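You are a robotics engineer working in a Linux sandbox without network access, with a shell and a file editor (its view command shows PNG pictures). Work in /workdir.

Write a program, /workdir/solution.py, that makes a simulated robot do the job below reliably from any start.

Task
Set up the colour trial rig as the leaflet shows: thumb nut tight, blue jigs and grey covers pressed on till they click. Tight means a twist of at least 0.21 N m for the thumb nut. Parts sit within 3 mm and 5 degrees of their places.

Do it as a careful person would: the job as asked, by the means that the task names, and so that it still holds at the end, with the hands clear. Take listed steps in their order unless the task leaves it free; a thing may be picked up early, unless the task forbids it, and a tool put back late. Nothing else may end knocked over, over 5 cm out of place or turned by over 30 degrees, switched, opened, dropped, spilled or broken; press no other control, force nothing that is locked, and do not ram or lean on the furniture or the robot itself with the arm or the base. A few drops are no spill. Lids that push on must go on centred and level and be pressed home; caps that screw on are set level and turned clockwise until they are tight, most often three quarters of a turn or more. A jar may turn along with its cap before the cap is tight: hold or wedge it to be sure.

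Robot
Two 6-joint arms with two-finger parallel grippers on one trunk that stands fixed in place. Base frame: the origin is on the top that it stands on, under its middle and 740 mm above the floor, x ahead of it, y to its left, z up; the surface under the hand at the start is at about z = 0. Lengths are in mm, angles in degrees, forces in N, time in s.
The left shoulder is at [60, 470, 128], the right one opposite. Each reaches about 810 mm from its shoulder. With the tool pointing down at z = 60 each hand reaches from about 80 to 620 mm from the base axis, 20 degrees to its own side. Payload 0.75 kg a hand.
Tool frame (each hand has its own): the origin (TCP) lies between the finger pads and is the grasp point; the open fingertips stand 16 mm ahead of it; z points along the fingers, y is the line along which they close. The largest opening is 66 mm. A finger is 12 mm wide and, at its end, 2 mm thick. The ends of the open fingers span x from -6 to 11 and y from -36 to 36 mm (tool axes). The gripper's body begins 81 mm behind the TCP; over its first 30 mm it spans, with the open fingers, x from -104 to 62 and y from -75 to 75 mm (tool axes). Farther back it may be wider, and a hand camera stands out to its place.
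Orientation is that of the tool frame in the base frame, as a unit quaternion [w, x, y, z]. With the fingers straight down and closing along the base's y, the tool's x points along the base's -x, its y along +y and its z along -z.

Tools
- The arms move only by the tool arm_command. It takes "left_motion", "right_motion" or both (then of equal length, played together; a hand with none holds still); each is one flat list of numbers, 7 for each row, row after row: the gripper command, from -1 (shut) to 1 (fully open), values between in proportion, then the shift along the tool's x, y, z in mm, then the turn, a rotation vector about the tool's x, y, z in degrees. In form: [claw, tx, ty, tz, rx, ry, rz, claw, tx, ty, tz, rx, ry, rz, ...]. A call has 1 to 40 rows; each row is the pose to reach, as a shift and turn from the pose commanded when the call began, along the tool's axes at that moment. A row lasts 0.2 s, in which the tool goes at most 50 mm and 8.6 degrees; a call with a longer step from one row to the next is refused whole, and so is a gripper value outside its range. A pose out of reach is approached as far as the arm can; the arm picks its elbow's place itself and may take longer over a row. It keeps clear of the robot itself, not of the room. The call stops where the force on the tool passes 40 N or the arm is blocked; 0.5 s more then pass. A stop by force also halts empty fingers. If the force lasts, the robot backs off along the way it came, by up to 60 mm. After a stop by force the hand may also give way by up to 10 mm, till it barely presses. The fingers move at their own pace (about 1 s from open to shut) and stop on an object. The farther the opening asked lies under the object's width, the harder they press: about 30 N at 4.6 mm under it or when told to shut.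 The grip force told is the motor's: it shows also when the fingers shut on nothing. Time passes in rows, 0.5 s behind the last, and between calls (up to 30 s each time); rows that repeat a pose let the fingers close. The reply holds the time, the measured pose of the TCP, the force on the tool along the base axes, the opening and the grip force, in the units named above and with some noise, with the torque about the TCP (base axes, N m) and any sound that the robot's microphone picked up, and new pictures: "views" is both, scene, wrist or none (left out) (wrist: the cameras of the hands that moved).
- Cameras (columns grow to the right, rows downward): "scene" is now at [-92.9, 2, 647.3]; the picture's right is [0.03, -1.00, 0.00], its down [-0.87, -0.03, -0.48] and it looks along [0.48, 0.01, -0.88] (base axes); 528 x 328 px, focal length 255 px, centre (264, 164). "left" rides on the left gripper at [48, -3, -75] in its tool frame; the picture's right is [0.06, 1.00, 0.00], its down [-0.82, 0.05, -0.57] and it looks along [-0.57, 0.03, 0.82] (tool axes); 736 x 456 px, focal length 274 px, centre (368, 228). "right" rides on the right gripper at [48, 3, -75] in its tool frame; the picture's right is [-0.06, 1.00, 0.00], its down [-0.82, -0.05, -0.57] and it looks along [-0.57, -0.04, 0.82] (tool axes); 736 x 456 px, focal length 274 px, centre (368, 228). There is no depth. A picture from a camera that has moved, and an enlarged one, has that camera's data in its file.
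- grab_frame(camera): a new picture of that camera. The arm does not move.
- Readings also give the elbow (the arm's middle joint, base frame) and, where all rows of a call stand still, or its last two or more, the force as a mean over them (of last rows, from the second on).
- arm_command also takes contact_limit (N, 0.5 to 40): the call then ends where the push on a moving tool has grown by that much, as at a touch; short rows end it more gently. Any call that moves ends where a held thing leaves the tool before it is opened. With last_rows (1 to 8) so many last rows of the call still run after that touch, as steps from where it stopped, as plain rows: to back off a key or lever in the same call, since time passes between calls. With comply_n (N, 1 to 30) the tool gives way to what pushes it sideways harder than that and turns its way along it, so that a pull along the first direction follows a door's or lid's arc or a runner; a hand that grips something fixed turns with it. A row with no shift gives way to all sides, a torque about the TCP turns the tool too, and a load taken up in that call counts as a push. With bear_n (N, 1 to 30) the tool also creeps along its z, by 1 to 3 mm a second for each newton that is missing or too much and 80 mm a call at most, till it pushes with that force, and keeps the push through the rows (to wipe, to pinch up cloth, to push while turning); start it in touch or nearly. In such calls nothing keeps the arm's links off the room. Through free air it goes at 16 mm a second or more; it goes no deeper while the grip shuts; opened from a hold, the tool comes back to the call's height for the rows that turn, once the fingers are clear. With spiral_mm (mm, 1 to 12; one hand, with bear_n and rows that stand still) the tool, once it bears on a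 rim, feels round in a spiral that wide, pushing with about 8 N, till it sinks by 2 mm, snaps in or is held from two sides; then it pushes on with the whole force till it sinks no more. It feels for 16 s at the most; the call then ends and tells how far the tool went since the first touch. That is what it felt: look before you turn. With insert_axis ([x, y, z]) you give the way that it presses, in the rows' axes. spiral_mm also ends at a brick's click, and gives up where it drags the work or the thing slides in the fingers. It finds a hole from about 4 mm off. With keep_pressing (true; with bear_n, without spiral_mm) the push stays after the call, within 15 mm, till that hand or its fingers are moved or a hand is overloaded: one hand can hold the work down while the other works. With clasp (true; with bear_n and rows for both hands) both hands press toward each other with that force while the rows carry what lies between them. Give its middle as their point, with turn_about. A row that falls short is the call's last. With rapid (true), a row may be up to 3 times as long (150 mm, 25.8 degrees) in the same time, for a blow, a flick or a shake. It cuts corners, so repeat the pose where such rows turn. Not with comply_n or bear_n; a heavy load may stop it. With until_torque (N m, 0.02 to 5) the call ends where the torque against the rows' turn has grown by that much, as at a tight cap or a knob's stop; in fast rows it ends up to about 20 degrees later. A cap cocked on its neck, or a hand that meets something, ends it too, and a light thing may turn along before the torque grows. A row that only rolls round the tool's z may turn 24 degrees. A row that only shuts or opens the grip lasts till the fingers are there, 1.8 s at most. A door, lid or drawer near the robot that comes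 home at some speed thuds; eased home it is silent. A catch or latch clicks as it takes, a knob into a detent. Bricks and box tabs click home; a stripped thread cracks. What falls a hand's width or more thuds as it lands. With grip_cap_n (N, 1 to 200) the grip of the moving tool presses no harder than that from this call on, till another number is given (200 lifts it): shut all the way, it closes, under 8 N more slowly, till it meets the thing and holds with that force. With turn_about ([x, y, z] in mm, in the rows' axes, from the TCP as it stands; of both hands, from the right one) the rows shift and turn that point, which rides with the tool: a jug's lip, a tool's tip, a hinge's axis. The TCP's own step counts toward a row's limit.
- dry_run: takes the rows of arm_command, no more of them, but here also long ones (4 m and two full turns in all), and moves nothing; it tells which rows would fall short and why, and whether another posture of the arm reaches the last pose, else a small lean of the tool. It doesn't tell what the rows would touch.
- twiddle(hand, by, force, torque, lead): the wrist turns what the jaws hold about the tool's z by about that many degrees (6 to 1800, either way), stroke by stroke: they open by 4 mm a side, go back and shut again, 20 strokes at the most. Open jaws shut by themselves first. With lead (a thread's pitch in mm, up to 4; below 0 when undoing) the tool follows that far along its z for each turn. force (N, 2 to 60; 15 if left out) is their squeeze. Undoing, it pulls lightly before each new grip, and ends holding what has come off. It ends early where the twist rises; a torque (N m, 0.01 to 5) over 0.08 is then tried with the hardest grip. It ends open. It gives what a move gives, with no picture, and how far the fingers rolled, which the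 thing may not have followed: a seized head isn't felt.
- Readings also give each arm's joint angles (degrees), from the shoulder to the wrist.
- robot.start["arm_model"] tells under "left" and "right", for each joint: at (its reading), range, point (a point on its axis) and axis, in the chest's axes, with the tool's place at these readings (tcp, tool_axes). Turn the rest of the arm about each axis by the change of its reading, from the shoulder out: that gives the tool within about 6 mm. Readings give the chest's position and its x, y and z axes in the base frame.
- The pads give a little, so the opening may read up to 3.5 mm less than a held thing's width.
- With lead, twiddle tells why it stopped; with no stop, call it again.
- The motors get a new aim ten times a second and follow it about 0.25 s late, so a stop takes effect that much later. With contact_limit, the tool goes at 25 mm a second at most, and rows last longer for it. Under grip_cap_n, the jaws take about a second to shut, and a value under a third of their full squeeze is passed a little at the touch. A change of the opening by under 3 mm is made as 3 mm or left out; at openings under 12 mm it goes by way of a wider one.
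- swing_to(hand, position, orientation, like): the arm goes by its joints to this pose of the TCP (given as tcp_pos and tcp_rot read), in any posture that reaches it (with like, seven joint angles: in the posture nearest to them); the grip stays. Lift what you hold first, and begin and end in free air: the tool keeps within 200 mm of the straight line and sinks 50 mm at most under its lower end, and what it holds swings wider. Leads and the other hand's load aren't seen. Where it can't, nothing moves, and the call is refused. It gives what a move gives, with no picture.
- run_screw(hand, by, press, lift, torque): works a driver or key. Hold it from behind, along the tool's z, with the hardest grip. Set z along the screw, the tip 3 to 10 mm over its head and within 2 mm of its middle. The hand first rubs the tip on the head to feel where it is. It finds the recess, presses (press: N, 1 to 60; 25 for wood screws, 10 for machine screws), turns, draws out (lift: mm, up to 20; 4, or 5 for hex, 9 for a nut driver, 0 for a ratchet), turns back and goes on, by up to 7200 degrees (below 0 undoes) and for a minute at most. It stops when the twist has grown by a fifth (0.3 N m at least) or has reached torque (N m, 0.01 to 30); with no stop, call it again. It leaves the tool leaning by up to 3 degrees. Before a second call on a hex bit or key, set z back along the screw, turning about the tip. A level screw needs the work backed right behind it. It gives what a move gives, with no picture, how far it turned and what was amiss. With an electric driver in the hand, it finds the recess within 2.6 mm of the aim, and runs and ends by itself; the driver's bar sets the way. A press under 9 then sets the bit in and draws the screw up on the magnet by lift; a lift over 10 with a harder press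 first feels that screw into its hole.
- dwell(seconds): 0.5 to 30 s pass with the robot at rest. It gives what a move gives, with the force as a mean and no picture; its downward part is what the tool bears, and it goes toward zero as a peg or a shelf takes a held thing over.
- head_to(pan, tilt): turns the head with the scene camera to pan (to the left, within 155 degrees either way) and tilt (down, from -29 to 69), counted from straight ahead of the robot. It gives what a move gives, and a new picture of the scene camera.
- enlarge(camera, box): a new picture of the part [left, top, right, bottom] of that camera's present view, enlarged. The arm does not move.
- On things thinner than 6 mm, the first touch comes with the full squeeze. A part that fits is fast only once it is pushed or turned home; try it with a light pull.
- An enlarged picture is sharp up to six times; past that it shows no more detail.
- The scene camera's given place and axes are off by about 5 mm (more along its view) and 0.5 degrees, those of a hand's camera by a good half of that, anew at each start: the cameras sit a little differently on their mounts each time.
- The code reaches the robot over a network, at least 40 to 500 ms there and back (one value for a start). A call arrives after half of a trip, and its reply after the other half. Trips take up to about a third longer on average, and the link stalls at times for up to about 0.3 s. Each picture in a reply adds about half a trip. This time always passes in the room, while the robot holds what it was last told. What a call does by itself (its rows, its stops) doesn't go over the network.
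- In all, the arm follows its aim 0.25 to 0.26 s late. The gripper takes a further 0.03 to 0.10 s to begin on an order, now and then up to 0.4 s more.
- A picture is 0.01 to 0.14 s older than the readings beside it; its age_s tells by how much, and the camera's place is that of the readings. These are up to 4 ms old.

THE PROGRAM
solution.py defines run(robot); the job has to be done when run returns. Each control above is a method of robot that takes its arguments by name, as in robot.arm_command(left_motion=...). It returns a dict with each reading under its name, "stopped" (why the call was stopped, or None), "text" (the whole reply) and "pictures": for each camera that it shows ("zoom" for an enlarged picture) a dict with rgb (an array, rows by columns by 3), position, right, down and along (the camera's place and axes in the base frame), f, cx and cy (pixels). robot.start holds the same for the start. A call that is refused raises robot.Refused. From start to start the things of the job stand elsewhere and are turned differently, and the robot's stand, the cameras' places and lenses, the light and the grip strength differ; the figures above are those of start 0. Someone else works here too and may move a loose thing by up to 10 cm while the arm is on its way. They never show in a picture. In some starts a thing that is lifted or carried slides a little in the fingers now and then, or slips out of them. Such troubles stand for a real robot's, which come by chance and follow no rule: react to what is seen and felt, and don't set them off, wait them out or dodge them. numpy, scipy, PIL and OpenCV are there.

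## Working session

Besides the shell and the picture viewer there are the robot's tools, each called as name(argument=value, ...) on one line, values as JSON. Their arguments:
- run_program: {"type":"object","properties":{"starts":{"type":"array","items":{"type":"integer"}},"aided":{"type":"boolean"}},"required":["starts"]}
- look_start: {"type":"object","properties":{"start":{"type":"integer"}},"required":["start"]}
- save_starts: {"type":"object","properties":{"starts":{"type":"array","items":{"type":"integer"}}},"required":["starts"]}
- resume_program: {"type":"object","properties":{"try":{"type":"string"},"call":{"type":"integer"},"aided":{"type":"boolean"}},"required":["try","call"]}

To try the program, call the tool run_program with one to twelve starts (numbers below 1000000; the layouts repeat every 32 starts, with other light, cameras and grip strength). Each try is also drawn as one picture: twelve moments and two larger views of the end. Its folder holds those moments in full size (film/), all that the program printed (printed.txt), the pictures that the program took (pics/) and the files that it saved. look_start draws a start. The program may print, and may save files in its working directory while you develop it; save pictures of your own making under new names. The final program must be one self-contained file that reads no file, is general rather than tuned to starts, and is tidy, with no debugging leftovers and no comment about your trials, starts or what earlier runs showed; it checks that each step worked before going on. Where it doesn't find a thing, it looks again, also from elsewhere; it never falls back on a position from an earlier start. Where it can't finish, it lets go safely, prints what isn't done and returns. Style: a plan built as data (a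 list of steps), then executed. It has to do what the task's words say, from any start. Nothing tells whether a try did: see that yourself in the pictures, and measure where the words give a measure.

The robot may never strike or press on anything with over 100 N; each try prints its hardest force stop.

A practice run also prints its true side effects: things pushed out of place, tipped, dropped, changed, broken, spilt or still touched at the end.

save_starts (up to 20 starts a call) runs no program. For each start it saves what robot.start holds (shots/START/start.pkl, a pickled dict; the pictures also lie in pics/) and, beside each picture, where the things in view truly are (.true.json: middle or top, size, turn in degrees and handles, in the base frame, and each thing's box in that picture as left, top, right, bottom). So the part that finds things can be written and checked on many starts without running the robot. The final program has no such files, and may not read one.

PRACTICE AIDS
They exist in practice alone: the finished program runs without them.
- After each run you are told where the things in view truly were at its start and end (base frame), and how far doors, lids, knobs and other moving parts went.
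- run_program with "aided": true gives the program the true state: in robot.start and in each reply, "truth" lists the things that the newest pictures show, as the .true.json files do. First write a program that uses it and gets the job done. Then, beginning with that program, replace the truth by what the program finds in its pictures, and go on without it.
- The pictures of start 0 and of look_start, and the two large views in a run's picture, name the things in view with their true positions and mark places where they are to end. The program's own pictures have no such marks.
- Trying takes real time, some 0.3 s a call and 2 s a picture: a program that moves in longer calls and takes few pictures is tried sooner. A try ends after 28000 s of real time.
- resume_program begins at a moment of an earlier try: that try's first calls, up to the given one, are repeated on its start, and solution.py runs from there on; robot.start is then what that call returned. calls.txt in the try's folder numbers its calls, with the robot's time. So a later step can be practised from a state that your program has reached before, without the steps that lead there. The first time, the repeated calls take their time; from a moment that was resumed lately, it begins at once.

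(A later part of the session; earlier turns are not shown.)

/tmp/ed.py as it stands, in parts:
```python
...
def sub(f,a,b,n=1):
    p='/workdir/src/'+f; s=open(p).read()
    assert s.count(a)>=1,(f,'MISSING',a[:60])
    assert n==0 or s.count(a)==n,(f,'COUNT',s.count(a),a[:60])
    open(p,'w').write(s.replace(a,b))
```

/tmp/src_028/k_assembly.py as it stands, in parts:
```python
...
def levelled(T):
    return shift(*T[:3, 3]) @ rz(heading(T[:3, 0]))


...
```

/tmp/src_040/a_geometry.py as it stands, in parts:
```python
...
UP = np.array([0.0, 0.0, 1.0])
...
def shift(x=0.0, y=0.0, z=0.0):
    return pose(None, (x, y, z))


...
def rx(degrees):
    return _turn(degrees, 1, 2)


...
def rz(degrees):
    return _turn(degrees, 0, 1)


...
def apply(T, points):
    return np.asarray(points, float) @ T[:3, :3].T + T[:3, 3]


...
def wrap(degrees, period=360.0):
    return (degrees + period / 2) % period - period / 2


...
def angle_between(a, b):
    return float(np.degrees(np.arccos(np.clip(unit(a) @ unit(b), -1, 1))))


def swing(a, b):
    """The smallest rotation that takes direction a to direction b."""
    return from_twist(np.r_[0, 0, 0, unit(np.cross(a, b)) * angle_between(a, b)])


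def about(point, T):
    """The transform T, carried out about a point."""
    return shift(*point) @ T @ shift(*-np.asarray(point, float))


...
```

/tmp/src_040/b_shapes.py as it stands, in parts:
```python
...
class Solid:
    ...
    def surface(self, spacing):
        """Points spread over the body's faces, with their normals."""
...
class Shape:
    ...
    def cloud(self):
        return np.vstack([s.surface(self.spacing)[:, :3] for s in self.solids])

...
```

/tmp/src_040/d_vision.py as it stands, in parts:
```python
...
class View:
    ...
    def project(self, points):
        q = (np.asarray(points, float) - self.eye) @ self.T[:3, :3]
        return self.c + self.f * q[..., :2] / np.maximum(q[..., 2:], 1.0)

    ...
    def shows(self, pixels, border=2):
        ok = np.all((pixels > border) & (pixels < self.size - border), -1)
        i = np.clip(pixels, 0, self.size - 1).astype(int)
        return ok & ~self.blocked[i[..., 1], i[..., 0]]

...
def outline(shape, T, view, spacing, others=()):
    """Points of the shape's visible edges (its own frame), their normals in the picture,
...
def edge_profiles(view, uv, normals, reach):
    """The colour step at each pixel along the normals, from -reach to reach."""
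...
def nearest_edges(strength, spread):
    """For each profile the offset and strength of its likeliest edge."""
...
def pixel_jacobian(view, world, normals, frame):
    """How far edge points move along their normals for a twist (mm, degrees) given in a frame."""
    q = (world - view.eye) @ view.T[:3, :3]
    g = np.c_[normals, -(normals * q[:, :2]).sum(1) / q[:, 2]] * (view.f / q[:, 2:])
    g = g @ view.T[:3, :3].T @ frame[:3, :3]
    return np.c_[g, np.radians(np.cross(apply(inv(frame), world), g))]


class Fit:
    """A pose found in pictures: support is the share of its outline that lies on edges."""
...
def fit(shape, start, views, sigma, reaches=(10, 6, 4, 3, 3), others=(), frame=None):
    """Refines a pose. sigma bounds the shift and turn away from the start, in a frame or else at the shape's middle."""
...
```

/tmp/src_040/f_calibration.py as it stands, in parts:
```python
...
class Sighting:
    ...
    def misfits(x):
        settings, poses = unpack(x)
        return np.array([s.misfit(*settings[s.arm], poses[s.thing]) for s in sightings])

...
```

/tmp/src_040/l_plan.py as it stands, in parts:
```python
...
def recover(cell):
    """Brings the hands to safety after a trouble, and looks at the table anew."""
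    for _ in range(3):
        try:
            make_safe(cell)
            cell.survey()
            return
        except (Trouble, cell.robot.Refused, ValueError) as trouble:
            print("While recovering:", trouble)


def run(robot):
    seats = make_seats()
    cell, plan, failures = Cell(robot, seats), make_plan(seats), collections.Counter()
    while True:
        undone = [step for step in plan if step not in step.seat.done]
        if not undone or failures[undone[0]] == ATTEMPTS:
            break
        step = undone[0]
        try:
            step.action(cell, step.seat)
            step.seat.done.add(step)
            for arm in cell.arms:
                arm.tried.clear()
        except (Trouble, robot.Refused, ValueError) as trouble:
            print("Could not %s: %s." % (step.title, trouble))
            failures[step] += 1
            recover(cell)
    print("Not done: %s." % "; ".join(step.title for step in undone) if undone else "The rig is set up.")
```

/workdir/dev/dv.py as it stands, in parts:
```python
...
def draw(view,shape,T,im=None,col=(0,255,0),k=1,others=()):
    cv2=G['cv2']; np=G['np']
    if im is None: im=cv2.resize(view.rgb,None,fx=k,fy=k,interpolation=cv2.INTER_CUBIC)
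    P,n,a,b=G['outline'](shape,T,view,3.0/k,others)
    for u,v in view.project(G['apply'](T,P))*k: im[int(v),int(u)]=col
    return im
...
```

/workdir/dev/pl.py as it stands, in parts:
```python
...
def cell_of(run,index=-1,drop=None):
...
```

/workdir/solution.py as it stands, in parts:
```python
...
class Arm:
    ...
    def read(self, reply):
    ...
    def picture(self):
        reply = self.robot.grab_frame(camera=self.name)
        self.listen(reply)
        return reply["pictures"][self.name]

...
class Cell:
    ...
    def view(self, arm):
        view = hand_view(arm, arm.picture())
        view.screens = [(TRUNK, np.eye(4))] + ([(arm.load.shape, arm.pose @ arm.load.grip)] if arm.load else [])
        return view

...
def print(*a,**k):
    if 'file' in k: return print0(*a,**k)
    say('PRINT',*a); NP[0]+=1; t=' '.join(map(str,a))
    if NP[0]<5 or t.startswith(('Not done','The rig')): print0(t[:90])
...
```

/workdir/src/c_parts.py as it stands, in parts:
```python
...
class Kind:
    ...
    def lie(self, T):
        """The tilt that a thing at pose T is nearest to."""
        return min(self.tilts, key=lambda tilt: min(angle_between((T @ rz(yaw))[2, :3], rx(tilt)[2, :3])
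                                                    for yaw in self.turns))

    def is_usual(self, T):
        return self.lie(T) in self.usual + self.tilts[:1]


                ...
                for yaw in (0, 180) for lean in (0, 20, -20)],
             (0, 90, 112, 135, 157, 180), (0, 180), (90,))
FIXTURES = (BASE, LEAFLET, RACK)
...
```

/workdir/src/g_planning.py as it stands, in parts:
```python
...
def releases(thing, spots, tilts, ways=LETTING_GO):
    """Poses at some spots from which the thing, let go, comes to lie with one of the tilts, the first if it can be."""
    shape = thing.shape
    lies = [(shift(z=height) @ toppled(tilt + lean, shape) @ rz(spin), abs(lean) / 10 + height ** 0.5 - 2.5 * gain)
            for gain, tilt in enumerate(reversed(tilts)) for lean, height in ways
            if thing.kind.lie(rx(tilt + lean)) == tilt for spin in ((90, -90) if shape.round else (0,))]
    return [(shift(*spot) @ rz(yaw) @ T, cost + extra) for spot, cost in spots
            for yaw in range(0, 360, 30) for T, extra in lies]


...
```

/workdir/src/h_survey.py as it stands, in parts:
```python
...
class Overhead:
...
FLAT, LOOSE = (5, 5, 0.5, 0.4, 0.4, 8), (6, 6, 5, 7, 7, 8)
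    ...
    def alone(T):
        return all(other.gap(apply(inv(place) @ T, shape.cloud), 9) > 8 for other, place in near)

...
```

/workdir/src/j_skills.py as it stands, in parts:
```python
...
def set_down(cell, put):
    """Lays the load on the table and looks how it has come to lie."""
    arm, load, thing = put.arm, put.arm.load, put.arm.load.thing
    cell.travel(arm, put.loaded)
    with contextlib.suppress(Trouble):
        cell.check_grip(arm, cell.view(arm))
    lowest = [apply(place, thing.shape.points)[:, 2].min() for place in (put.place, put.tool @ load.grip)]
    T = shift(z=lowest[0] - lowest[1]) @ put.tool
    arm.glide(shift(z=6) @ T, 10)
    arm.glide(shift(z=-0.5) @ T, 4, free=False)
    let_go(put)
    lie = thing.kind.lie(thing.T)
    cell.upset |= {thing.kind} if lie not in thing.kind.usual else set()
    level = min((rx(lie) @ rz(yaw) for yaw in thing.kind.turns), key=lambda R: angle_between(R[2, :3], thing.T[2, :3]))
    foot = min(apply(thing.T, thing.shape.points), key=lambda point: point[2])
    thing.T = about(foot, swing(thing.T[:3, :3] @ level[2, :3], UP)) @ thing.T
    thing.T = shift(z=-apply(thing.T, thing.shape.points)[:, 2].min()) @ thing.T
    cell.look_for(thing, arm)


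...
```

```bash
cd /workdir && (N=10 python3 dev/plan_all.py cover > /tmp/pa0.log 2>&1 &) ; sleep 10; python3 - <<'E'
import sys; sys.path.insert(0,'/tmp')
from ed import sub
sub('c_parts.py','(0, 90, 112, 135, 157, 180), (0, 180), (90,))','(0, 90, 112, 146, 180), (0, 180), (90,))')
sub('g_planning.py','abs(lean) / 10 + height ** 0.5 - 2.5 * gain','abs(lean) / 10 + height - 2.5 * gain')
sub('c_parts.py','''    def is_usual(self, T):''','''    def levelled(self, T):
        """The pose in which a thing at T comes to rest on the table."""
        rests = (rx(self.lie(T)) @ rz(yaw) for yaw in self.turns)
        up = min((R[2, :3] for R in rests), key=lambda axis: angle_between(axis, T[2, :3]))
        T = about(min(apply(T, self.shape.points), key=lambda point: point[2]), swing(T[:3, :3] @ up, UP)) @ T
        return shift(z=-apply(T, self.shape.points)[:, 2].min()) @ T

    def is_usual(self, T):''')
sub('j_skills.py','''    lie = thing.kind.lie(thing.T)
    cell.upset |= {thing.kind} if lie not in thing.kind.usual else set()
    level = min((rx(lie) @ rz(yaw) for yaw in thing.kind.turns), key=lambda R: angle_between(R[2, :3], thing.T[2, :3]))
    foot = min(apply(thing.T, thing.shape.points), key=lambda point: point[2])
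    thing.T = about(foot, swing(thing.T[:3, :3] @ level[2, :3], UP)) @ thing.T
    thing.T = shift(z=-apply(thing.T, thing.shape.points)[:, 2].min()) @ thing.T
''','''    thing.T = thing.kind.levelled(thing.T)
    if thing.kind.lie(thing.T) not in thing.kind.usual:
        cell.upset.add(thing.kind)
''')
E
sed -n '/^def fitted/,/^class Guess/p' src/h_survey.py; sed -n 40,96p src/a_geometry.py
```

```text
def fitted(kind, T, view, things):
    """Fits a guess to the picture's edges: as it would lie on the ground, or else leaning, perhaps on other things."""
    shape, middle, ground = kind.shape, apply(T, kind.shape.centre), Ground(things)
    reach = int(np.clip(7 * view.f / np.linalg.norm(middle - view.eye), 7, 16))
    reaches = (reach, int(0.7 * reach), 5, 4, 3, 3)
    near = [(t.shape, t.T) for t in things if np.linalg.norm(t.middle - middle) < t.shape.radius + shape.radius + 60]

    def alone(T):
        return all(other.gap(apply(inv(place) @ T, shape.cloud), 9) > 8 for other, place in near)

    def grounded(found):
        """Nothing lies in the ground, and what floats over it has to be borne by something."""
        depth = ground.depth(apply(found.T, shape.cloud))
        found.support *= 0 if depth > 3 else 0.8 if depth < -3 and alone(found.T) else 1
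        found.T = nearer(shape, found.T, view.eye, max(depth, 0))
        return found

    def leaning(T):
        for _ in range(2):
            found = fit(shape, lifted(shape, T, view.eye, ground, near), [view], LOOSE, reaches, near)
            T = found.T
        return grounded(found)

    best = fit(shape, T, [view], FLAT, reaches, near)
    if kind in FIXTURES:
        return best
    if best.support < 0.75:
        best = max(best, fit(shape, slid(shape, T, view, 9, near), [view], FLAT, reaches, near), key=lambda f: f.support)
    best, steady = grounded(best), kind.is_usual(T) or (shape.round and kind.lie(T) == 180)
    if best.support > 0.93 or (steady and alone(T)):
        return best
    options = [leaning(T)]
    if max(best.support, options[0].support) < 0.65 and steady:
        options += [leaning(slid(shape, about(middle, rz(way) @ rx(20) @ rz(-way)) @ T, view, 12, near))
                    for way in range(0, 360, 45)]
    other = max(options, key=lambda found: found.support * min(found.count / best.count, 1) if best.count else 0)
    return other if other.support > best.support + 0.04 else best


class Guess:
    return _turn(degrees, 1, 2)


def ry(degrees):
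    return _turn(degrees, 2, 0)


def rz(degrees):
    return _turn(degrees, 0, 1)


def inv(T):
    return pose(T[:3, :3].T, -T[:3, :3].T @ T[:3, 3])


def apply(T, points):
    return np.asarray(points, float) @ T[:3, :3].T + T[:3, 3]


def from_twist(v):
    """A shift v[:3] and a rotation vector v[3:] as a transform."""
    return pose(cv2.Rodrigues(np.radians(np.asarray(v[3:], float)))[0], v[:3])


def to_twist(T):
    return np.r_[T[:3, 3], Rotation.from_matrix(T[:3, :3]).as_rotvec(degrees=True)]


def unit(v):
    v = np.asarray(v, float)
    return v / np.maximum(np.linalg.norm(v, axis=-1, keepdims=True), 1e-9)


def wrap(degrees, period=360.0):
    return (degrees + period / 2) % period - period / 2


def heading(v):
    return float(np.degrees(np.arctan2(v[1], v[0])))


def angle_between(a, b):
    return float(np.degrees(np.arccos(np.clip(unit(a) @ unit(b), -1, 1))))


def swing(a, b):
    """The smallest rotation that takes direction a to direction b."""
    return from_twist(np.r_[0, 0, 0, unit(np.cross(a, b)) * angle_between(a, b)])


def about(point, T):
    """The transform T, carried out about a point."""
    return shift(*point) @ T @ shift(*-np.asarray(point, float))


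DOWN = ry(180)
```

```bash
cd /workdir && python3 - <<'E'
import sys; sys.path.insert(0,'/tmp')
from ed import sub
sub('h_survey.py','''    best = fit(shape, T, [view], FLAT, reaches, near)
    if kind in FIXTURES:
        return best
    if best.support < 0.75:
''','''    if kind in FIXTURES:
        return fit(shape, T, [view], FLAT, reaches, near)
    if alone(T) and angle_between(T[2, :3], kind.levelled(T)[2, :3]) < 3.5:
        T = kind.levelled(T)
    best = fit(shape, T, [view], FLAT, reaches, near)
    if best.support < 0.75:
''')
E
sed -i 's/P=m.put.place; lie=.*/t.T=t.kind.levelled(m.put.place)/; /P=about(apply(P,t.shape.centre)/d' dev/pl.py; tail -4 dev/pl.py
N=10 timeout 560 python3 dev/plan_all.py cover; echo; cat /tmp/pa0.log
```

```text
        t=m.thing; out.append('%s%d:g%d c%.0f->%s'%('' if t.kind is seat.kind else t.kind.name,t.kind.lie(t.T),t.kind.grasps.index(m.pick.grasp),m.cost,'FINAL' if m.final else '%.0f'%angle_between(m.put.place[:3,2],UP)))
        if m.final: break
        t.T=t.kind.levelled(m.put.place)
    return ' | '.join(out)+'  %.0fs'%(time.process_time()-t0)
primed cover 0 bad 0 of 10 moves [2, 1, 1, 1, 1, 1, 1, 1, 1, 1]
primed cover 90 bad 0 of 10 moves [2, 2, 3, 2, 3, 2, 3, 2, 3, 2]
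primed cover 112 bad 0 of 10 moves [3, 4, 3, 3, 4, 3, 3, 3, 3, 4]
primed cover 146 bad 0 of 10 moves [4, 4, 4, 5, 5, 4, 4, 4, 4, 5]
   lay 2 at [  24. -146.   16.] from [  24. -146.   16.] abs [ 358. -129.] NOWAY  0s
primed cover 180 bad 1 of 10 moves [6, 5, 1, 5, 5, 5, 5, 5, 5, 5]

primed cover 0 bad 0 of 10 moves [2, 1, 1, 1, 1, 1, 1, 1, 1, 1]
primed cover 90 bad 0 of 10 moves [2, 2, 3, 2, 3, 2, 3, 2, 3, 2]
primed cover 112 bad 0 of 10 moves [3, 3, 3, 3, 3, 3, 3, 3, 3, 3]
   lay 9 at [-286. -346.   14.] from [-286. -346.   14.] abs [  56. -326.] NOWAY  0s
primed cover 135 bad 1 of 10 moves [4, 4, 4, 1, 5, 4, 4, 4, 4, 5]
primed cover 157 bad 0 of 10 moves [5, 5, 5, 5, 5, 5, 5, 5, 5, 5]
primed cover 180 bad 0 of 10 moves [6, 6, 6, 6, 6, 6, 6, 6, 6, 6]
```

```bash
cd /workdir && cat dev/x_drop.py dev/build.py; cat src/f_calibration.py src/d_vision.py
```

```text
RNG=[None]; ARMED=[None]; SEEN=set()
put_on1=put_on
def put_on(cell,seat):
    if RNG[0] is None: RNG[0]=np.random.default_rng(int(abs(cell.rig.T[:2,3].sum())*1000))
    if seat.name not in SEEN:
        SEEN.add(seat.name); ARMED[0]=(seat.kind,) if RNG[0].random()<(1 if seat.kind.count==1 else 0.6) else None
    put_on1(cell,seat)
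@wrapm(Arm,'follow')
def _(f,s,path,*a,**k):
    if ARMED[0] and s.load and len(path)>8 and k.get('free',True) and (s.load.thing.kind is not COVER or RNG[0].random()<0.6):
        ARMED[0]=None; n=int(RNG[0].integers(2,min(len(path)-4,16)))
        f(s,path[:n],*a,**k); say('INJECT',s.load.thing.kind.name,short(s.pose@s.load.grip))
        s.set_opening(s.width+12); s.set_opening(0); s.lose_track(5); raise Stopped('injected drop')
    return f(s,path,*a,**k)
import sys,glob,os
# build.py LETTERS [extra.py ...] -> solution.py
letters=sys.argv[1]
parts=[open(f).read() for f in sorted(glob.glob('/workdir/src/*.py')) if letters=='all' or os.path.basename(f)[0] in letters]
parts+=[open(f).read() for f in sys.argv[2:]]
s=''.join(p.rstrip('\n')+'\n\n\n' for p in parts).rstrip('\n')+'\n'
compile(s,'solution.py','exec'); open('/workdir/solution.py','w').write(s); print(len(s.split('\n')),'lines')
# --------------------------------------------------------------------------
# Hand cameras, and calibration of the arms by what they see
# --------------------------------------------------------------------------

GAZE = unit([-0.36, 0, 0.93])  # a line of sight in the tool's axes that the fingers leave free


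def hand_view(arm, picture):
    """The picture of a hand camera, with the fingers masked."""
    view = View(picture, arm.pose @ arm.mount)
    mask = np.zeros(view.blocked.shape, np.uint8)
    for finger in finger_points(arm.width):
        edges = np.vstack([np.linspace(a, b, 8) for a in finger for b in finger])
        world = apply(arm.pose, edges)
        pixels = view.project(world[view.depth(world) > 15]).astype(np.int32)
        cv2.fillConvexPoly(mask, cv2.convexHull(pixels), 1)
    grow = int((4 if arm.calibrated else 12) * view.f / 274) * 2 + 1
    view.blocked = cv2.dilate(mask, np.ones((grow, grow), np.uint8)) > 0
    return view


def gazing(arm, target, distance, azimuth, tilt, roll):
    """The tool pose that looks at a point from a side, with the camera rolled about its line of sight."""
    T = rz(azimuth) @ ry(tilt) @ rz(roll) @ DOWN @ swing(GAZE, UP)
    return shift(*(target - apply(T, arm.mount[:3, 3] + GAZE * distance))) @ T


def seek_landmark(shape, T, view, reach):
    """Finds a large shape although the camera may be turned by some degrees."""
    fits = []
    for roll in (0, -3.5, 3.5) if reach > 20 else (0,):
        guess = about(view.eye, from_twist(np.r_[0, 0, 0, view.T[:3, 2] * roll])) @ T
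        middle = view.project(apply(guess, shape.centre))
        moved = middle + best_offset(shape, guess, view, reach)
        guess = about(view.eye, swing(view.rays(middle), view.rays(moved))) @ guess
        fits.append(fit(shape, guess, [view], [15, 15, 15, 5, 5, 5], (12, 10, 8, 6, 4, 3, 3)))
    return max(fits, key=lambda found: found.support)


class Sighting:
    """A thing's pose as a hand camera saw it."""

    def __init__(self, arm, joints, thing, view, found):
        self.arm, self.joints, self.thing = arm, joints, thing
        self.seen = inv(view.T) @ found.T
        spread = np.linalg.inv(found.information + np.eye(6) * 1e-4) + np.diag([0.3] * 3 + [0.1] * 3) ** 2
        self.whiten = np.linalg.cholesky(np.linalg.inv(spread)).T

    def misfit(self, offsets, mount, stand, T):
        tool = shift(*(stand - self.arm.stand)) @ self.arm.tool(self.joints + offsets)
        return self.whiten @ to_twist(inv(tool @ mount @ self.seen) @ T)


def adjust(arms, sightings):
    """Finds the joint offsets, the cameras' mounts and the landmarks' poses that explain the sightings."""
    things = list(dict.fromkeys(s.thing for s in sightings))
    sigma = np.r_[np.tile([1.5, 1, 1, 3, 3, 3, 2.2, 2.2, 2.2, 0.2, 0.2, 0.2, 4, 4, 0.5], len(arms)),
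                  np.tile([5, 5, 0.4, 0.08, 0.08, 1], len(things))]

    def unpack(x):
        per_arm, per_thing = x[:15 * len(arms)].reshape(-1, 15), x[15 * len(arms):].reshape(-1, 6)
        return ({arm: (v[:6], arm.given_mount @ from_twist(v[6:12]), v[12:]) for arm, v in zip(arms, per_arm)},
                {thing: thing.surveyed @ from_twist(v) for thing, v in zip(things, per_thing)})

    def misfits(x):
        settings, poses = unpack(x)
        return np.array([s.misfit(*settings[s.arm], poses[s.thing]) for s in sightings])

    x, weights = np.zeros(len(sigma)), np.ones(len(sightings))
    for turn in range(7):
        now = misfits(x)
        if turn < 3:
            J = np.array([(misfits(x + step) - now).ravel() / 0.01 for step in np.eye(len(x)) * 0.01]).T
        if turn > 0:
            weights = 1 / (1 + np.square(now).sum(1) / 25)
        w = np.repeat(weights, 6)
        x -= np.linalg.solve(J.T @ (J * w[:, None]) + np.diag(sigma ** -2.0), J.T @ (w * now.ravel()) + x / sigma ** 2)
    settings, poses = unpack(x)
    result = np.linalg.norm(misfits(x), axis=1)
    for arm, setting in settings.items():
        arm.offsets, arm.mount, arm.stand = setting
    for thing, T in poses.items():
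        thing.T = T
    return result


# --------------------------------------------------------------------------
# Pictures, and fitting shapes to their edges
# --------------------------------------------------------------------------


def camera_pose(picture):
    axes = np.c_[picture["right"], picture["down"], picture["along"]]
    return pose(Rotation.from_matrix(axes).as_matrix(), picture["position"])


class View:
    """A picture with the pose T of its camera; screens are (shape, pose) pairs that hide things."""

    def __init__(self, picture, T):
        self.rgb = np.ascontiguousarray(picture["rgb"][..., :3])
        self.f, self.c = float(picture["f"]), np.array([picture["cx"], picture["cy"]], float)
        self.size = np.array(self.rgb.shape[1::-1])
        self.T = T
        self.blocked = np.zeros(self.rgb.shape[:2], bool)
        self.screens = []
        self.smooth = cv2.GaussianBlur(self.rgb.astype(np.float32), (0, 0), 0.8)
        self.level = cv2.GaussianBlur(self.smooth.mean(2), (0, 0), 6) + 20

    @property
    def eye(self):
        return self.T[:3, 3]

    def project(self, points):
        q = (np.asarray(points, float) - self.eye) @ self.T[:3, :3]
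        return self.c + self.f * q[..., :2] / np.maximum(q[..., 2:], 1.0)

    def depth(self, points):
        return (np.asarray(points, float) - self.eye) @ self.T[:3, 2]

    def rays(self, pixels):
        d = (np.asarray(pixels, float) - self.c) / self.f
        return unit(np.concatenate([d, np.ones_like(d[..., :1])], -1) @ self.T[:3, :3].T)

    def on_level(self, pixels, z):
        d = self.rays(pixels)
        return self.eye + d * ((z - self.eye[2]) / np.minimum(d[..., 2:], -1e-3))

    def shows(self, pixels, border=2):
        ok = np.all((pixels > border) & (pixels < self.size - border), -1)
        i = np.clip(pixels, 0, self.size - 1).astype(int)
        return ok & ~self.blocked[i[..., 1], i[..., 0]]

    def sample(self, image, pixels):
        p = np.asarray(pixels, np.float32) - 0.5
        grid = p.reshape(-1, p.shape[-2], 2) if p.ndim > 2 else p[None]
        out = cv2.remap(image, grid, None, cv2.INTER_LINEAR, borderMode=cv2.BORDER_REPLICATE)
        return out.reshape(p.shape[:-1] + image.shape[2:])


def colour_of(rgb):
    """Logarithmic brightness, red over green and blue over green."""
    r, g, b = cv2.split(np.log(cv2.GaussianBlur(rgb.astype(np.float32), (0, 0), 0.8) + 14))
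    return cv2.merge([(r + g + b) / 3, r - g, b - g])


def outline(shape, T, view, spacing, others=()):
    """Points of the shape's visible edges (its own frame), their normals in the picture,
    and the materials on their inner and outer sides."""
    eye = apply(inv(T), view.eye)
    loops = []
    for solid in shape.solids:
        world = apply(T, solid.points)
        if view.depth(world).min() > 8:
            order = cv2.convexHull(view.project(world).astype(np.float32), returnPoints=False)[:, 0]
            loops.append((solid.points[np.r_[order, order[0]]], solid))
    loops += [(curve, None) for curve in shape.curves if view.depth(apply(T, curve)).min() > 8]
    points, normals, owners = [], [], []
    for line, solid in loops:
        uv = view.project(apply(T, line))
        run = np.r_[0, np.cumsum(np.linalg.norm(np.diff(uv, axis=0), axis=1))]
        at = np.arange(spacing / 2, min(run[-1], 4000), spacing)
        k = np.clip(np.searchsorted(run, at) - 1, 0, len(line) - 2)
        part = ((at - run[k]) / np.maximum(run[k + 1] - run[k], 1e-9))[:, None]
        along = unit(uv[k + 1] - uv[k])
        points.append(line[k] * (1 - part) + line[k + 1] * part)
        normals.append(np.c_[along[:, 1], -along[:, 0]])
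        owners += [solid.tag if solid else "curve"] * len(at)
    if not owners:
        return np.zeros((0, 3)), np.zeros((0, 2)), np.zeros(0, str), np.zeros(0, str)
    points, normals, owners = np.vstack(points), np.vstack(normals), np.array(owners)
    uv = view.project(apply(T, points))
    keep = view.shows(uv)
    points, normals, owners, uv = points[keep], normals[keep], owners[keep], uv[keep]
    distance = np.linalg.norm(points - eye, axis=1)
    beside = view.rays(uv + normals * (0.25 * view.f / distance)[:, None])
    reach, met = shape.entry(T, view.eye, beside)
    behind = np.where(np.isfinite(reach), np.array([s.tag for s in shape.solids] + [""])[met], "")
    seam = (reach < distance + 1.5) & (behind == owners)
    keep = (reach > distance - 1.5) & ~seam
    for other, place in list(others) + view.screens:
        keep &= other.entry(place, view.eye, beside)[0] > distance - 1.5
    return points[keep], normals[keep], owners[keep], behind[keep]


CONTRAST = np.array([[1 / 3, 2, 0], [1 / 3, -2, -2], [1 / 3, 0, 2]], np.float32)


def edge_profiles(view, uv, normals, reach):
    """The colour step at each pixel along the normals, from -reach to reach."""
    steps = np.arange(-reach - 1, reach + 2)
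    pixels = uv[:, None] + steps[None, :, None] * normals[:, None]
    colours = view.sample(view.smooth, pixels) @ CONTRAST
    clear = view.shows(pixels, 1)
    gain = (clear[:, 2:] & clear[:, :-2]) / view.sample(view.level, pixels[:, 1:-1])
    return (colours[:, 2:] - colours[:, :-2]) * gain[..., None]


def nearest_edges(strength, spread):
    """For each profile the offset and strength of its likeliest edge."""
    reach = strength.shape[1] // 2
    offsets = np.arange(1 - reach, reach)
    left, mid, right = strength[:, :-2], strength[:, 1:-1], strength[:, 2:]
    merit = np.where((mid >= left) & (mid > right), mid / (mid + 0.25), 0) * np.exp(-0.5 * (offsets / spread) ** 2)
    k = merit.argmax(1)
    rows = np.arange(len(k))
    a, b, c = left[rows, k], mid[rows, k], right[rows, k]
    fine = np.clip(0.5 * (a - c) / np.minimum(a - 2 * b + c, -1e-6), -0.5, 0.5)
    return offsets[k] + fine, np.where(merit[rows, k] > 0, b, 0)


def pixel_jacobian(view, world, normals, frame):
    """How far edge points move along their normals for a twist (mm, degrees) given in a frame."""
    q = (world - view.eye) @ view.T[:3, :3]
    g = np.c_[normals, -(normals * q[:, :2]).sum(1) / q[:, 2]] * (view.f / q[:, 2:])
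    g = g @ view.T[:3, :3].T @ frame[:3, :3]
    return np.c_[g, np.radians(np.cross(apply(inv(frame), world), g))]


class Fit:
    """A pose found in pictures: support is the share of its outline that lies on edges."""

    def __init__(self, T, support, count, information):
        self.T, self.support, self.count, self.information = T, support, count, information


def fit(shape, start, views, sigma, reaches=(10, 6, 4, 3, 3), others=(), frame=None):
    """Refines a pose. sigma bounds the shift and turn away from the start, in a frame or else at the shape's middle."""
    frame = shift(*apply(start, shape.centre)) if frame is None else frame
    own = inv(frame) @ start
    to_frame = np.kron(np.eye(2), own[:3, :3])
    to_frame[:3, 3:] = np.radians(np.cross(own[:3, 3], own[:3, :3].T)).T
    stiffness = to_frame.T @ np.diag(1 / np.square(sigma)) @ to_frame + np.diag([0] * 5 + [1e4 * shape.round])
    T, information, hits = start, np.zeros((6, 6)), np.zeros(0)
    for reach in reaches:
        rows, gaps, weights = [], [], []
        for view in views:
            points, normals, inner, outer = outline(shape, T, view, 4.0, others)
            if len(points) == 0:
                continue
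            world = apply(T, points)
            steps = edge_profiles(view, view.project(world), normals, reach)
            gap, strength = nearest_edges(np.linalg.norm(steps, axis=2), 0.6 * reach)
            rows.append(pixel_jacobian(view, world, normals, T))
            gaps.append(gap)
            weights.append(np.clip((strength - 0.03) / 0.12, 0, 1))
        if not rows:
            return Fit(T, 0.0, 0, np.zeros((6, 6)))
        J, gap, weight = np.vstack(rows), np.concatenate(gaps), np.concatenate(weights)
        away, step = to_twist(inv(start) @ T), np.zeros(6)
        for scale in np.geomspace(0.6 * reach, max(0.15 * reach, 0.6), 6):
            w = weight / (1 + ((gap - J @ step) / scale) ** 2) ** 2
            information = J.T @ (J * w[:, None]) / 2
            step = np.linalg.solve(information + stiffness, J.T @ (w * gap) / 2 - stiffness @ away)
        T = T @ from_twist(step)
        hits = weight * (np.abs(gap - J @ step) < 1.3)
    return Fit(T, float(hits.mean()), len(hits), information)


def best_offset(shape, T, view, reach, others=()):
    """The shift in pixels that lays the shape's outline best on the picture's edges."""
    points, normals, _, _ = outline(shape, T, view, 5.0, others)
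    if len(points) < 10:
        return np.zeros(2)
    uv = view.project(apply(T, points))
    steps = np.clip(np.linalg.norm(edge_profiles(view, uv, normals, int(1.5 * reach) + 1), axis=2), 0, 0.25)
    steps = ndimage.gaussian_filter1d(steps, 1.5, axis=1)
    grid = np.mgrid[-reach:reach + 1, -reach:reach + 1].reshape(2, -1).T
    k = np.rint(grid @ normals.T).astype(int) + steps.shape[1] // 2
    return grid[steps[np.arange(len(uv)), k].sum(1).argmax()].astype(float)


def slid(shape, T, view, mm, others=()):
    """The pose shifted on its level, by up to about so many mm, to where its outline lies best on the edges."""
    middle = apply(T, shape.centre)
    reach = int(np.clip(mm * view.f / np.linalg.norm(middle - view.eye), 4, 30))
    pixel = view.project(middle) + best_offset(shape, T, view, reach, others)
    return shift(*(view.on_level(pixel, middle[2]) - middle)) @ T
```

```bash
cd /workdir && python3 - <<'E'
import sys,re; sys.path.insert(0,'/tmp')
from ed import sub
sub('f_calibration.py','''    result = np.linalg.norm(misfits(x), axis=1)
''','')
sub('f_calibration.py','''        thing.T = T
    return result
''','''        thing.T = T
''')
sub('d_vision.py','''    """Points of the shape's visible edges (its own frame), their normals in the picture,
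    and the materials on their inner and outer sides."""''','''    """Points of the shape's visible edges (in its own frame), and their normals in the picture."""''')
sub('d_vision.py','np.zeros((0, 3)), np.zeros((0, 2)), np.zeros(0, str), np.zeros(0, str)','np.zeros((0, 3)), np.zeros((0, 2))')
sub('d_vision.py','return points[keep], normals[keep], owners[keep], behind[keep]','return points[keep], normals[keep]')
sub('d_vision.py','points, normals, _, _ = outline','points, normals = outline')
s=open('src/d_vision.py').read()
a=s.index('        rows, gaps, weights = [], [], []'); b=s.index('        away, step = to_twist')
s=s[:a]+'''        points, normals = outline(shape, T, view, 4.0, others)
        if len(points) == 0:
            return Fit(T, 0.0, 0, np.zeros((6, 6)))
        world = apply(T, points)
        steps = edge_profiles(view, view.project(world), normals, reach)
        gap, strength = nearest_edges(np.linalg.norm(steps, axis=2), 0.6 * reach)
        J, weight = pixel_jacobian(view, world, normals, T), np.clip((strength - 0.03) / 0.12, 0, 1)
'''+s[b:]
s=s.replace('def fit(shape, start, views, sigma','def fit(shape, start, view, sigma')
open('src/d_vision.py','w').write(s)
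import glob
for f in glob.glob('src/*.py'):
    s=open(f).read(); n=s.count('[view]'); s=s.replace('[view]','view'); open(f,'w').write(s)
    if n: print(f,n)
s=open('src/a_geometry.py').read()
s='''"""Sets up the colour trial rig as its leaflet shows.

The scene camera finds the things on the table, and the hands calibrate themselves by looking at the rig's base.
Then the steps of a plan (see make_plan) are carried out. Each step checks its result by sight, touch or sound;
after a trouble the hands are made safe, the table is looked at anew, and the first undone step is tried again.
"""

'''+s
open('src/a_geometry.py','w').write(s)
sub('l_plan.py','except (Trouble, cell.robot.Refused, ValueError) as trouble:','except Exception as trouble:')
sub('l_plan.py','except (Trouble, robot.Refused, ValueError) as trouble:','except Exception as trouble:')
E
sed -i 's/P,n,a,b=G/P,n=G/' dev/dv.py
python3 dev/build.py all; python3 - <<'E'
import ast,re,collections
s=open('/workdir/solution.py').read(); t=ast.parse(s); words=collections.Counter(re.findall(r'[A-Za-z_]\w*',s))
for n in ast.walk(t):
    if isinstance(n,(ast.FunctionDef,ast.ClassDef)):
        if words[n.name]<2 and not n.name.startswith('__'): print('unused def',n.name)
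    if isinstance(n,ast.FunctionDef):
        st={x.id for x in ast.walk(n) if isinstance(x,ast.Name) and isinstance(x.ctx,ast.Store)}|{a.arg for a in n.args.args}
        ld={x.id for x in ast.walk(n) if isinstance(x,ast.Name) and isinstance(x.ctx,ast.Load)}
        u=st-ld-{'_','self'}
        if u: print('unused local',n.name,u)
at=collections.Counter((x.attr,type(x.ctx).__name__) for x in ast.walk(t) if isinstance(x,ast.Attribute))
print('attrs never read',[a for a,k in at if k=='Store' and (a,'Load') not in at])
for n in t.body:
    if isinstance(n,ast.Assign):
        for x in ast.walk(n.targets[0]):
            if isinstance(x,ast.Name) and words[x.id]<2: print('unused const',x.id)
print(re.findall(r'\bwrap\(.*',s))
E
sed -n 1,59p src/b_shapes.py
```

```text
src/f_calibration.py 1
src/i_cell.py 3
src/h_survey.py 4
2477 lines
unused def wrap
attrs never read []
['wrap(degrees, period=360.0):']
# --------------------------------------------------------------------------
# Shapes: unions of convex solids, with the curves that show on them
# --------------------------------------------------------------------------


class Solid:
    """A convex body. Its tag names its material."""

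    def __init__(self, points, tag):
        hull = ConvexHull(points)
        self.points = np.asarray(points, float)[hull.vertices]
        self.planes = np.unique(np.round(hull.equations, 5), axis=0)
        self.facets, self.normals = hull.points[hull.simplices], hull.equations[:, :3]
        self.low, self.high = self.points.min(0), self.points.max(0)
        self.centre = (self.low + self.high) / 2
        self.radius = np.linalg.norm(self.points - self.centre, axis=1).max()
        self.tag = tag

    def gap(self, points, reach):
        """How far the nearest of the points lies outside the body (reach at the most)."""
        near = points[np.all((points > self.low - reach) & (points < self.high + reach), axis=1)]
        return (near @ self.planes[:, :3].T + self.planes[:, 3]).max(1).min(initial=reach)

    def surface(self, spacing):
        """Points spread over the body's faces, with their normals."""
        samples = []
        for facet, normal in zip(self.facets, self.normals):
            n = int(np.linalg.norm(facet - np.roll(facet, 1, 0), axis=1).max() / spacing * 1.5) + 1
            a, b = np.triu_indices(n + 1)
            samples.append(np.c_[np.c_[a, b - a, n - b] @ facet / n, np.tile(normal, (len(a), 1))])
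        samples = np.random.default_rng(0).permutation(np.vstack(samples))
        return samples[np.unique(np.floor(samples[:, :3] / spacing), axis=0, return_index=True)[1]]

    def entry(self, eye, rays):
        """How far along each unit ray the body begins (inf where it is missed)."""
        out = np.full(len(rays), np.inf)
        to_centre = self.centre - eye
        near = to_centre @ to_centre - (rays @ to_centre) ** 2 < self.radius ** 2
        if near.any():
            slope = rays[near] @ self.planes[:, :3].T
            slope[np.abs(slope) < 1e-9] = 1e-9
            t = -(self.planes[:, :3] @ eye + self.planes[:, 3]) / slope
            first = np.where(slope < 0, t, 0).max(1)
            last = np.where(slope > 0, t, np.inf).min(1)
            out[near] = np.where(first < last, first, np.inf)
        return out


class Shape:
    def __init__(self, solids, curves=(), spacing=3.0):
        self.solids, self.curves, self.spacing = list(solids), list(curves), spacing
        self.points = np.vstack([s.points for s in self.solids] + self.curves)
        self.centre = (self.points.min(0) + self.points.max(0)) / 2
        self.radius = np.linalg.norm(self.points - self.centre, axis=1).max()
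        self.round = np.hypot(*self.points[:, :2].T).max() < 1.001 * np.abs(self.points[:, :2]).max(0).min()

    def gap(self, points, reach):
        return min(s.gap(points, reach) for s in self.solids) if len(points) else reach
```

```bash
cd /workdir && python3 - <<'E'
import sys,re; sys.path.insert(0,'/tmp')
from ed import sub
sub('a_geometry.py','''def wrap(degrees, period=360.0):
    return (degrees + period / 2) % period - period / 2


''','')
sub('b_shapes.py','''        self.facets, self.normals = hull.points[hull.simplices], hull.equations[:, :3]
''','''        self.facets = hull.points[hull.simplices]
''')
sub('b_shapes.py','''        """Points spread over the body's faces, with their normals."""
        samples = []
        for facet, normal in zip(self.facets, self.normals):''','''        """Points spread over the body's faces."""
        samples = []
        for facet in self.facets:''')
sub('b_shapes.py','samples.append(np.c_[np.c_[a, b - a, n - b] @ facet / n, np.tile(normal, (len(a), 1))])','samples.append(np.c_[a, b - a, n - b] @ facet / n)')
sub('b_shapes.py','np.floor(samples[:, :3] / spacing)','np.floor(samples / spacing)')
sub('b_shapes.py','s.surface(self.spacing)[:, :3]','s.surface(self.spacing)')
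E
grep -n "\.normals\|surface(" src/*.py; python3 - <<'E'
import sys; sys.path.insert(0,'/workdir/dev')
from pl import *
c=cell_of('038_start85',1); print(len(c.things),[(t.kind.name.split()[-1],round(float(t.merit),2)) for t in c.things])
E
python3 dev/build.py all dev/harness.py dev/x_drop.py; rm -rf /tmp/src_041; cp -r src /tmp/src_041
```

```text
src/b_shapes.py:24:    def surface(self, spacing):
src/b_shapes.py:62:        return np.vstack([s.surface(self.spacing) for s in self.solids])
22 [('base', 0.64), ('rack', 0.82), ('leaflet', 0.77), ('cone', 0.97), ('cone', 0.96), ('cone', 0.95), ('cone', 0.96), ('nut', 0.94), ('jig', 0.92), ('jig', 0.89), ('jig', 0.88), ('jig', 0.88), ('cover', 0.8), ('shield', 0.77), ('cover', 0.75), ('cover', 0.75), ('spindle', 0.74), ('wheel', 0.7), ('cover', 0.68), ('spindle', 0.66), ('spindle', 0.66), ('spindle', 0.65)]
2623 lines
```

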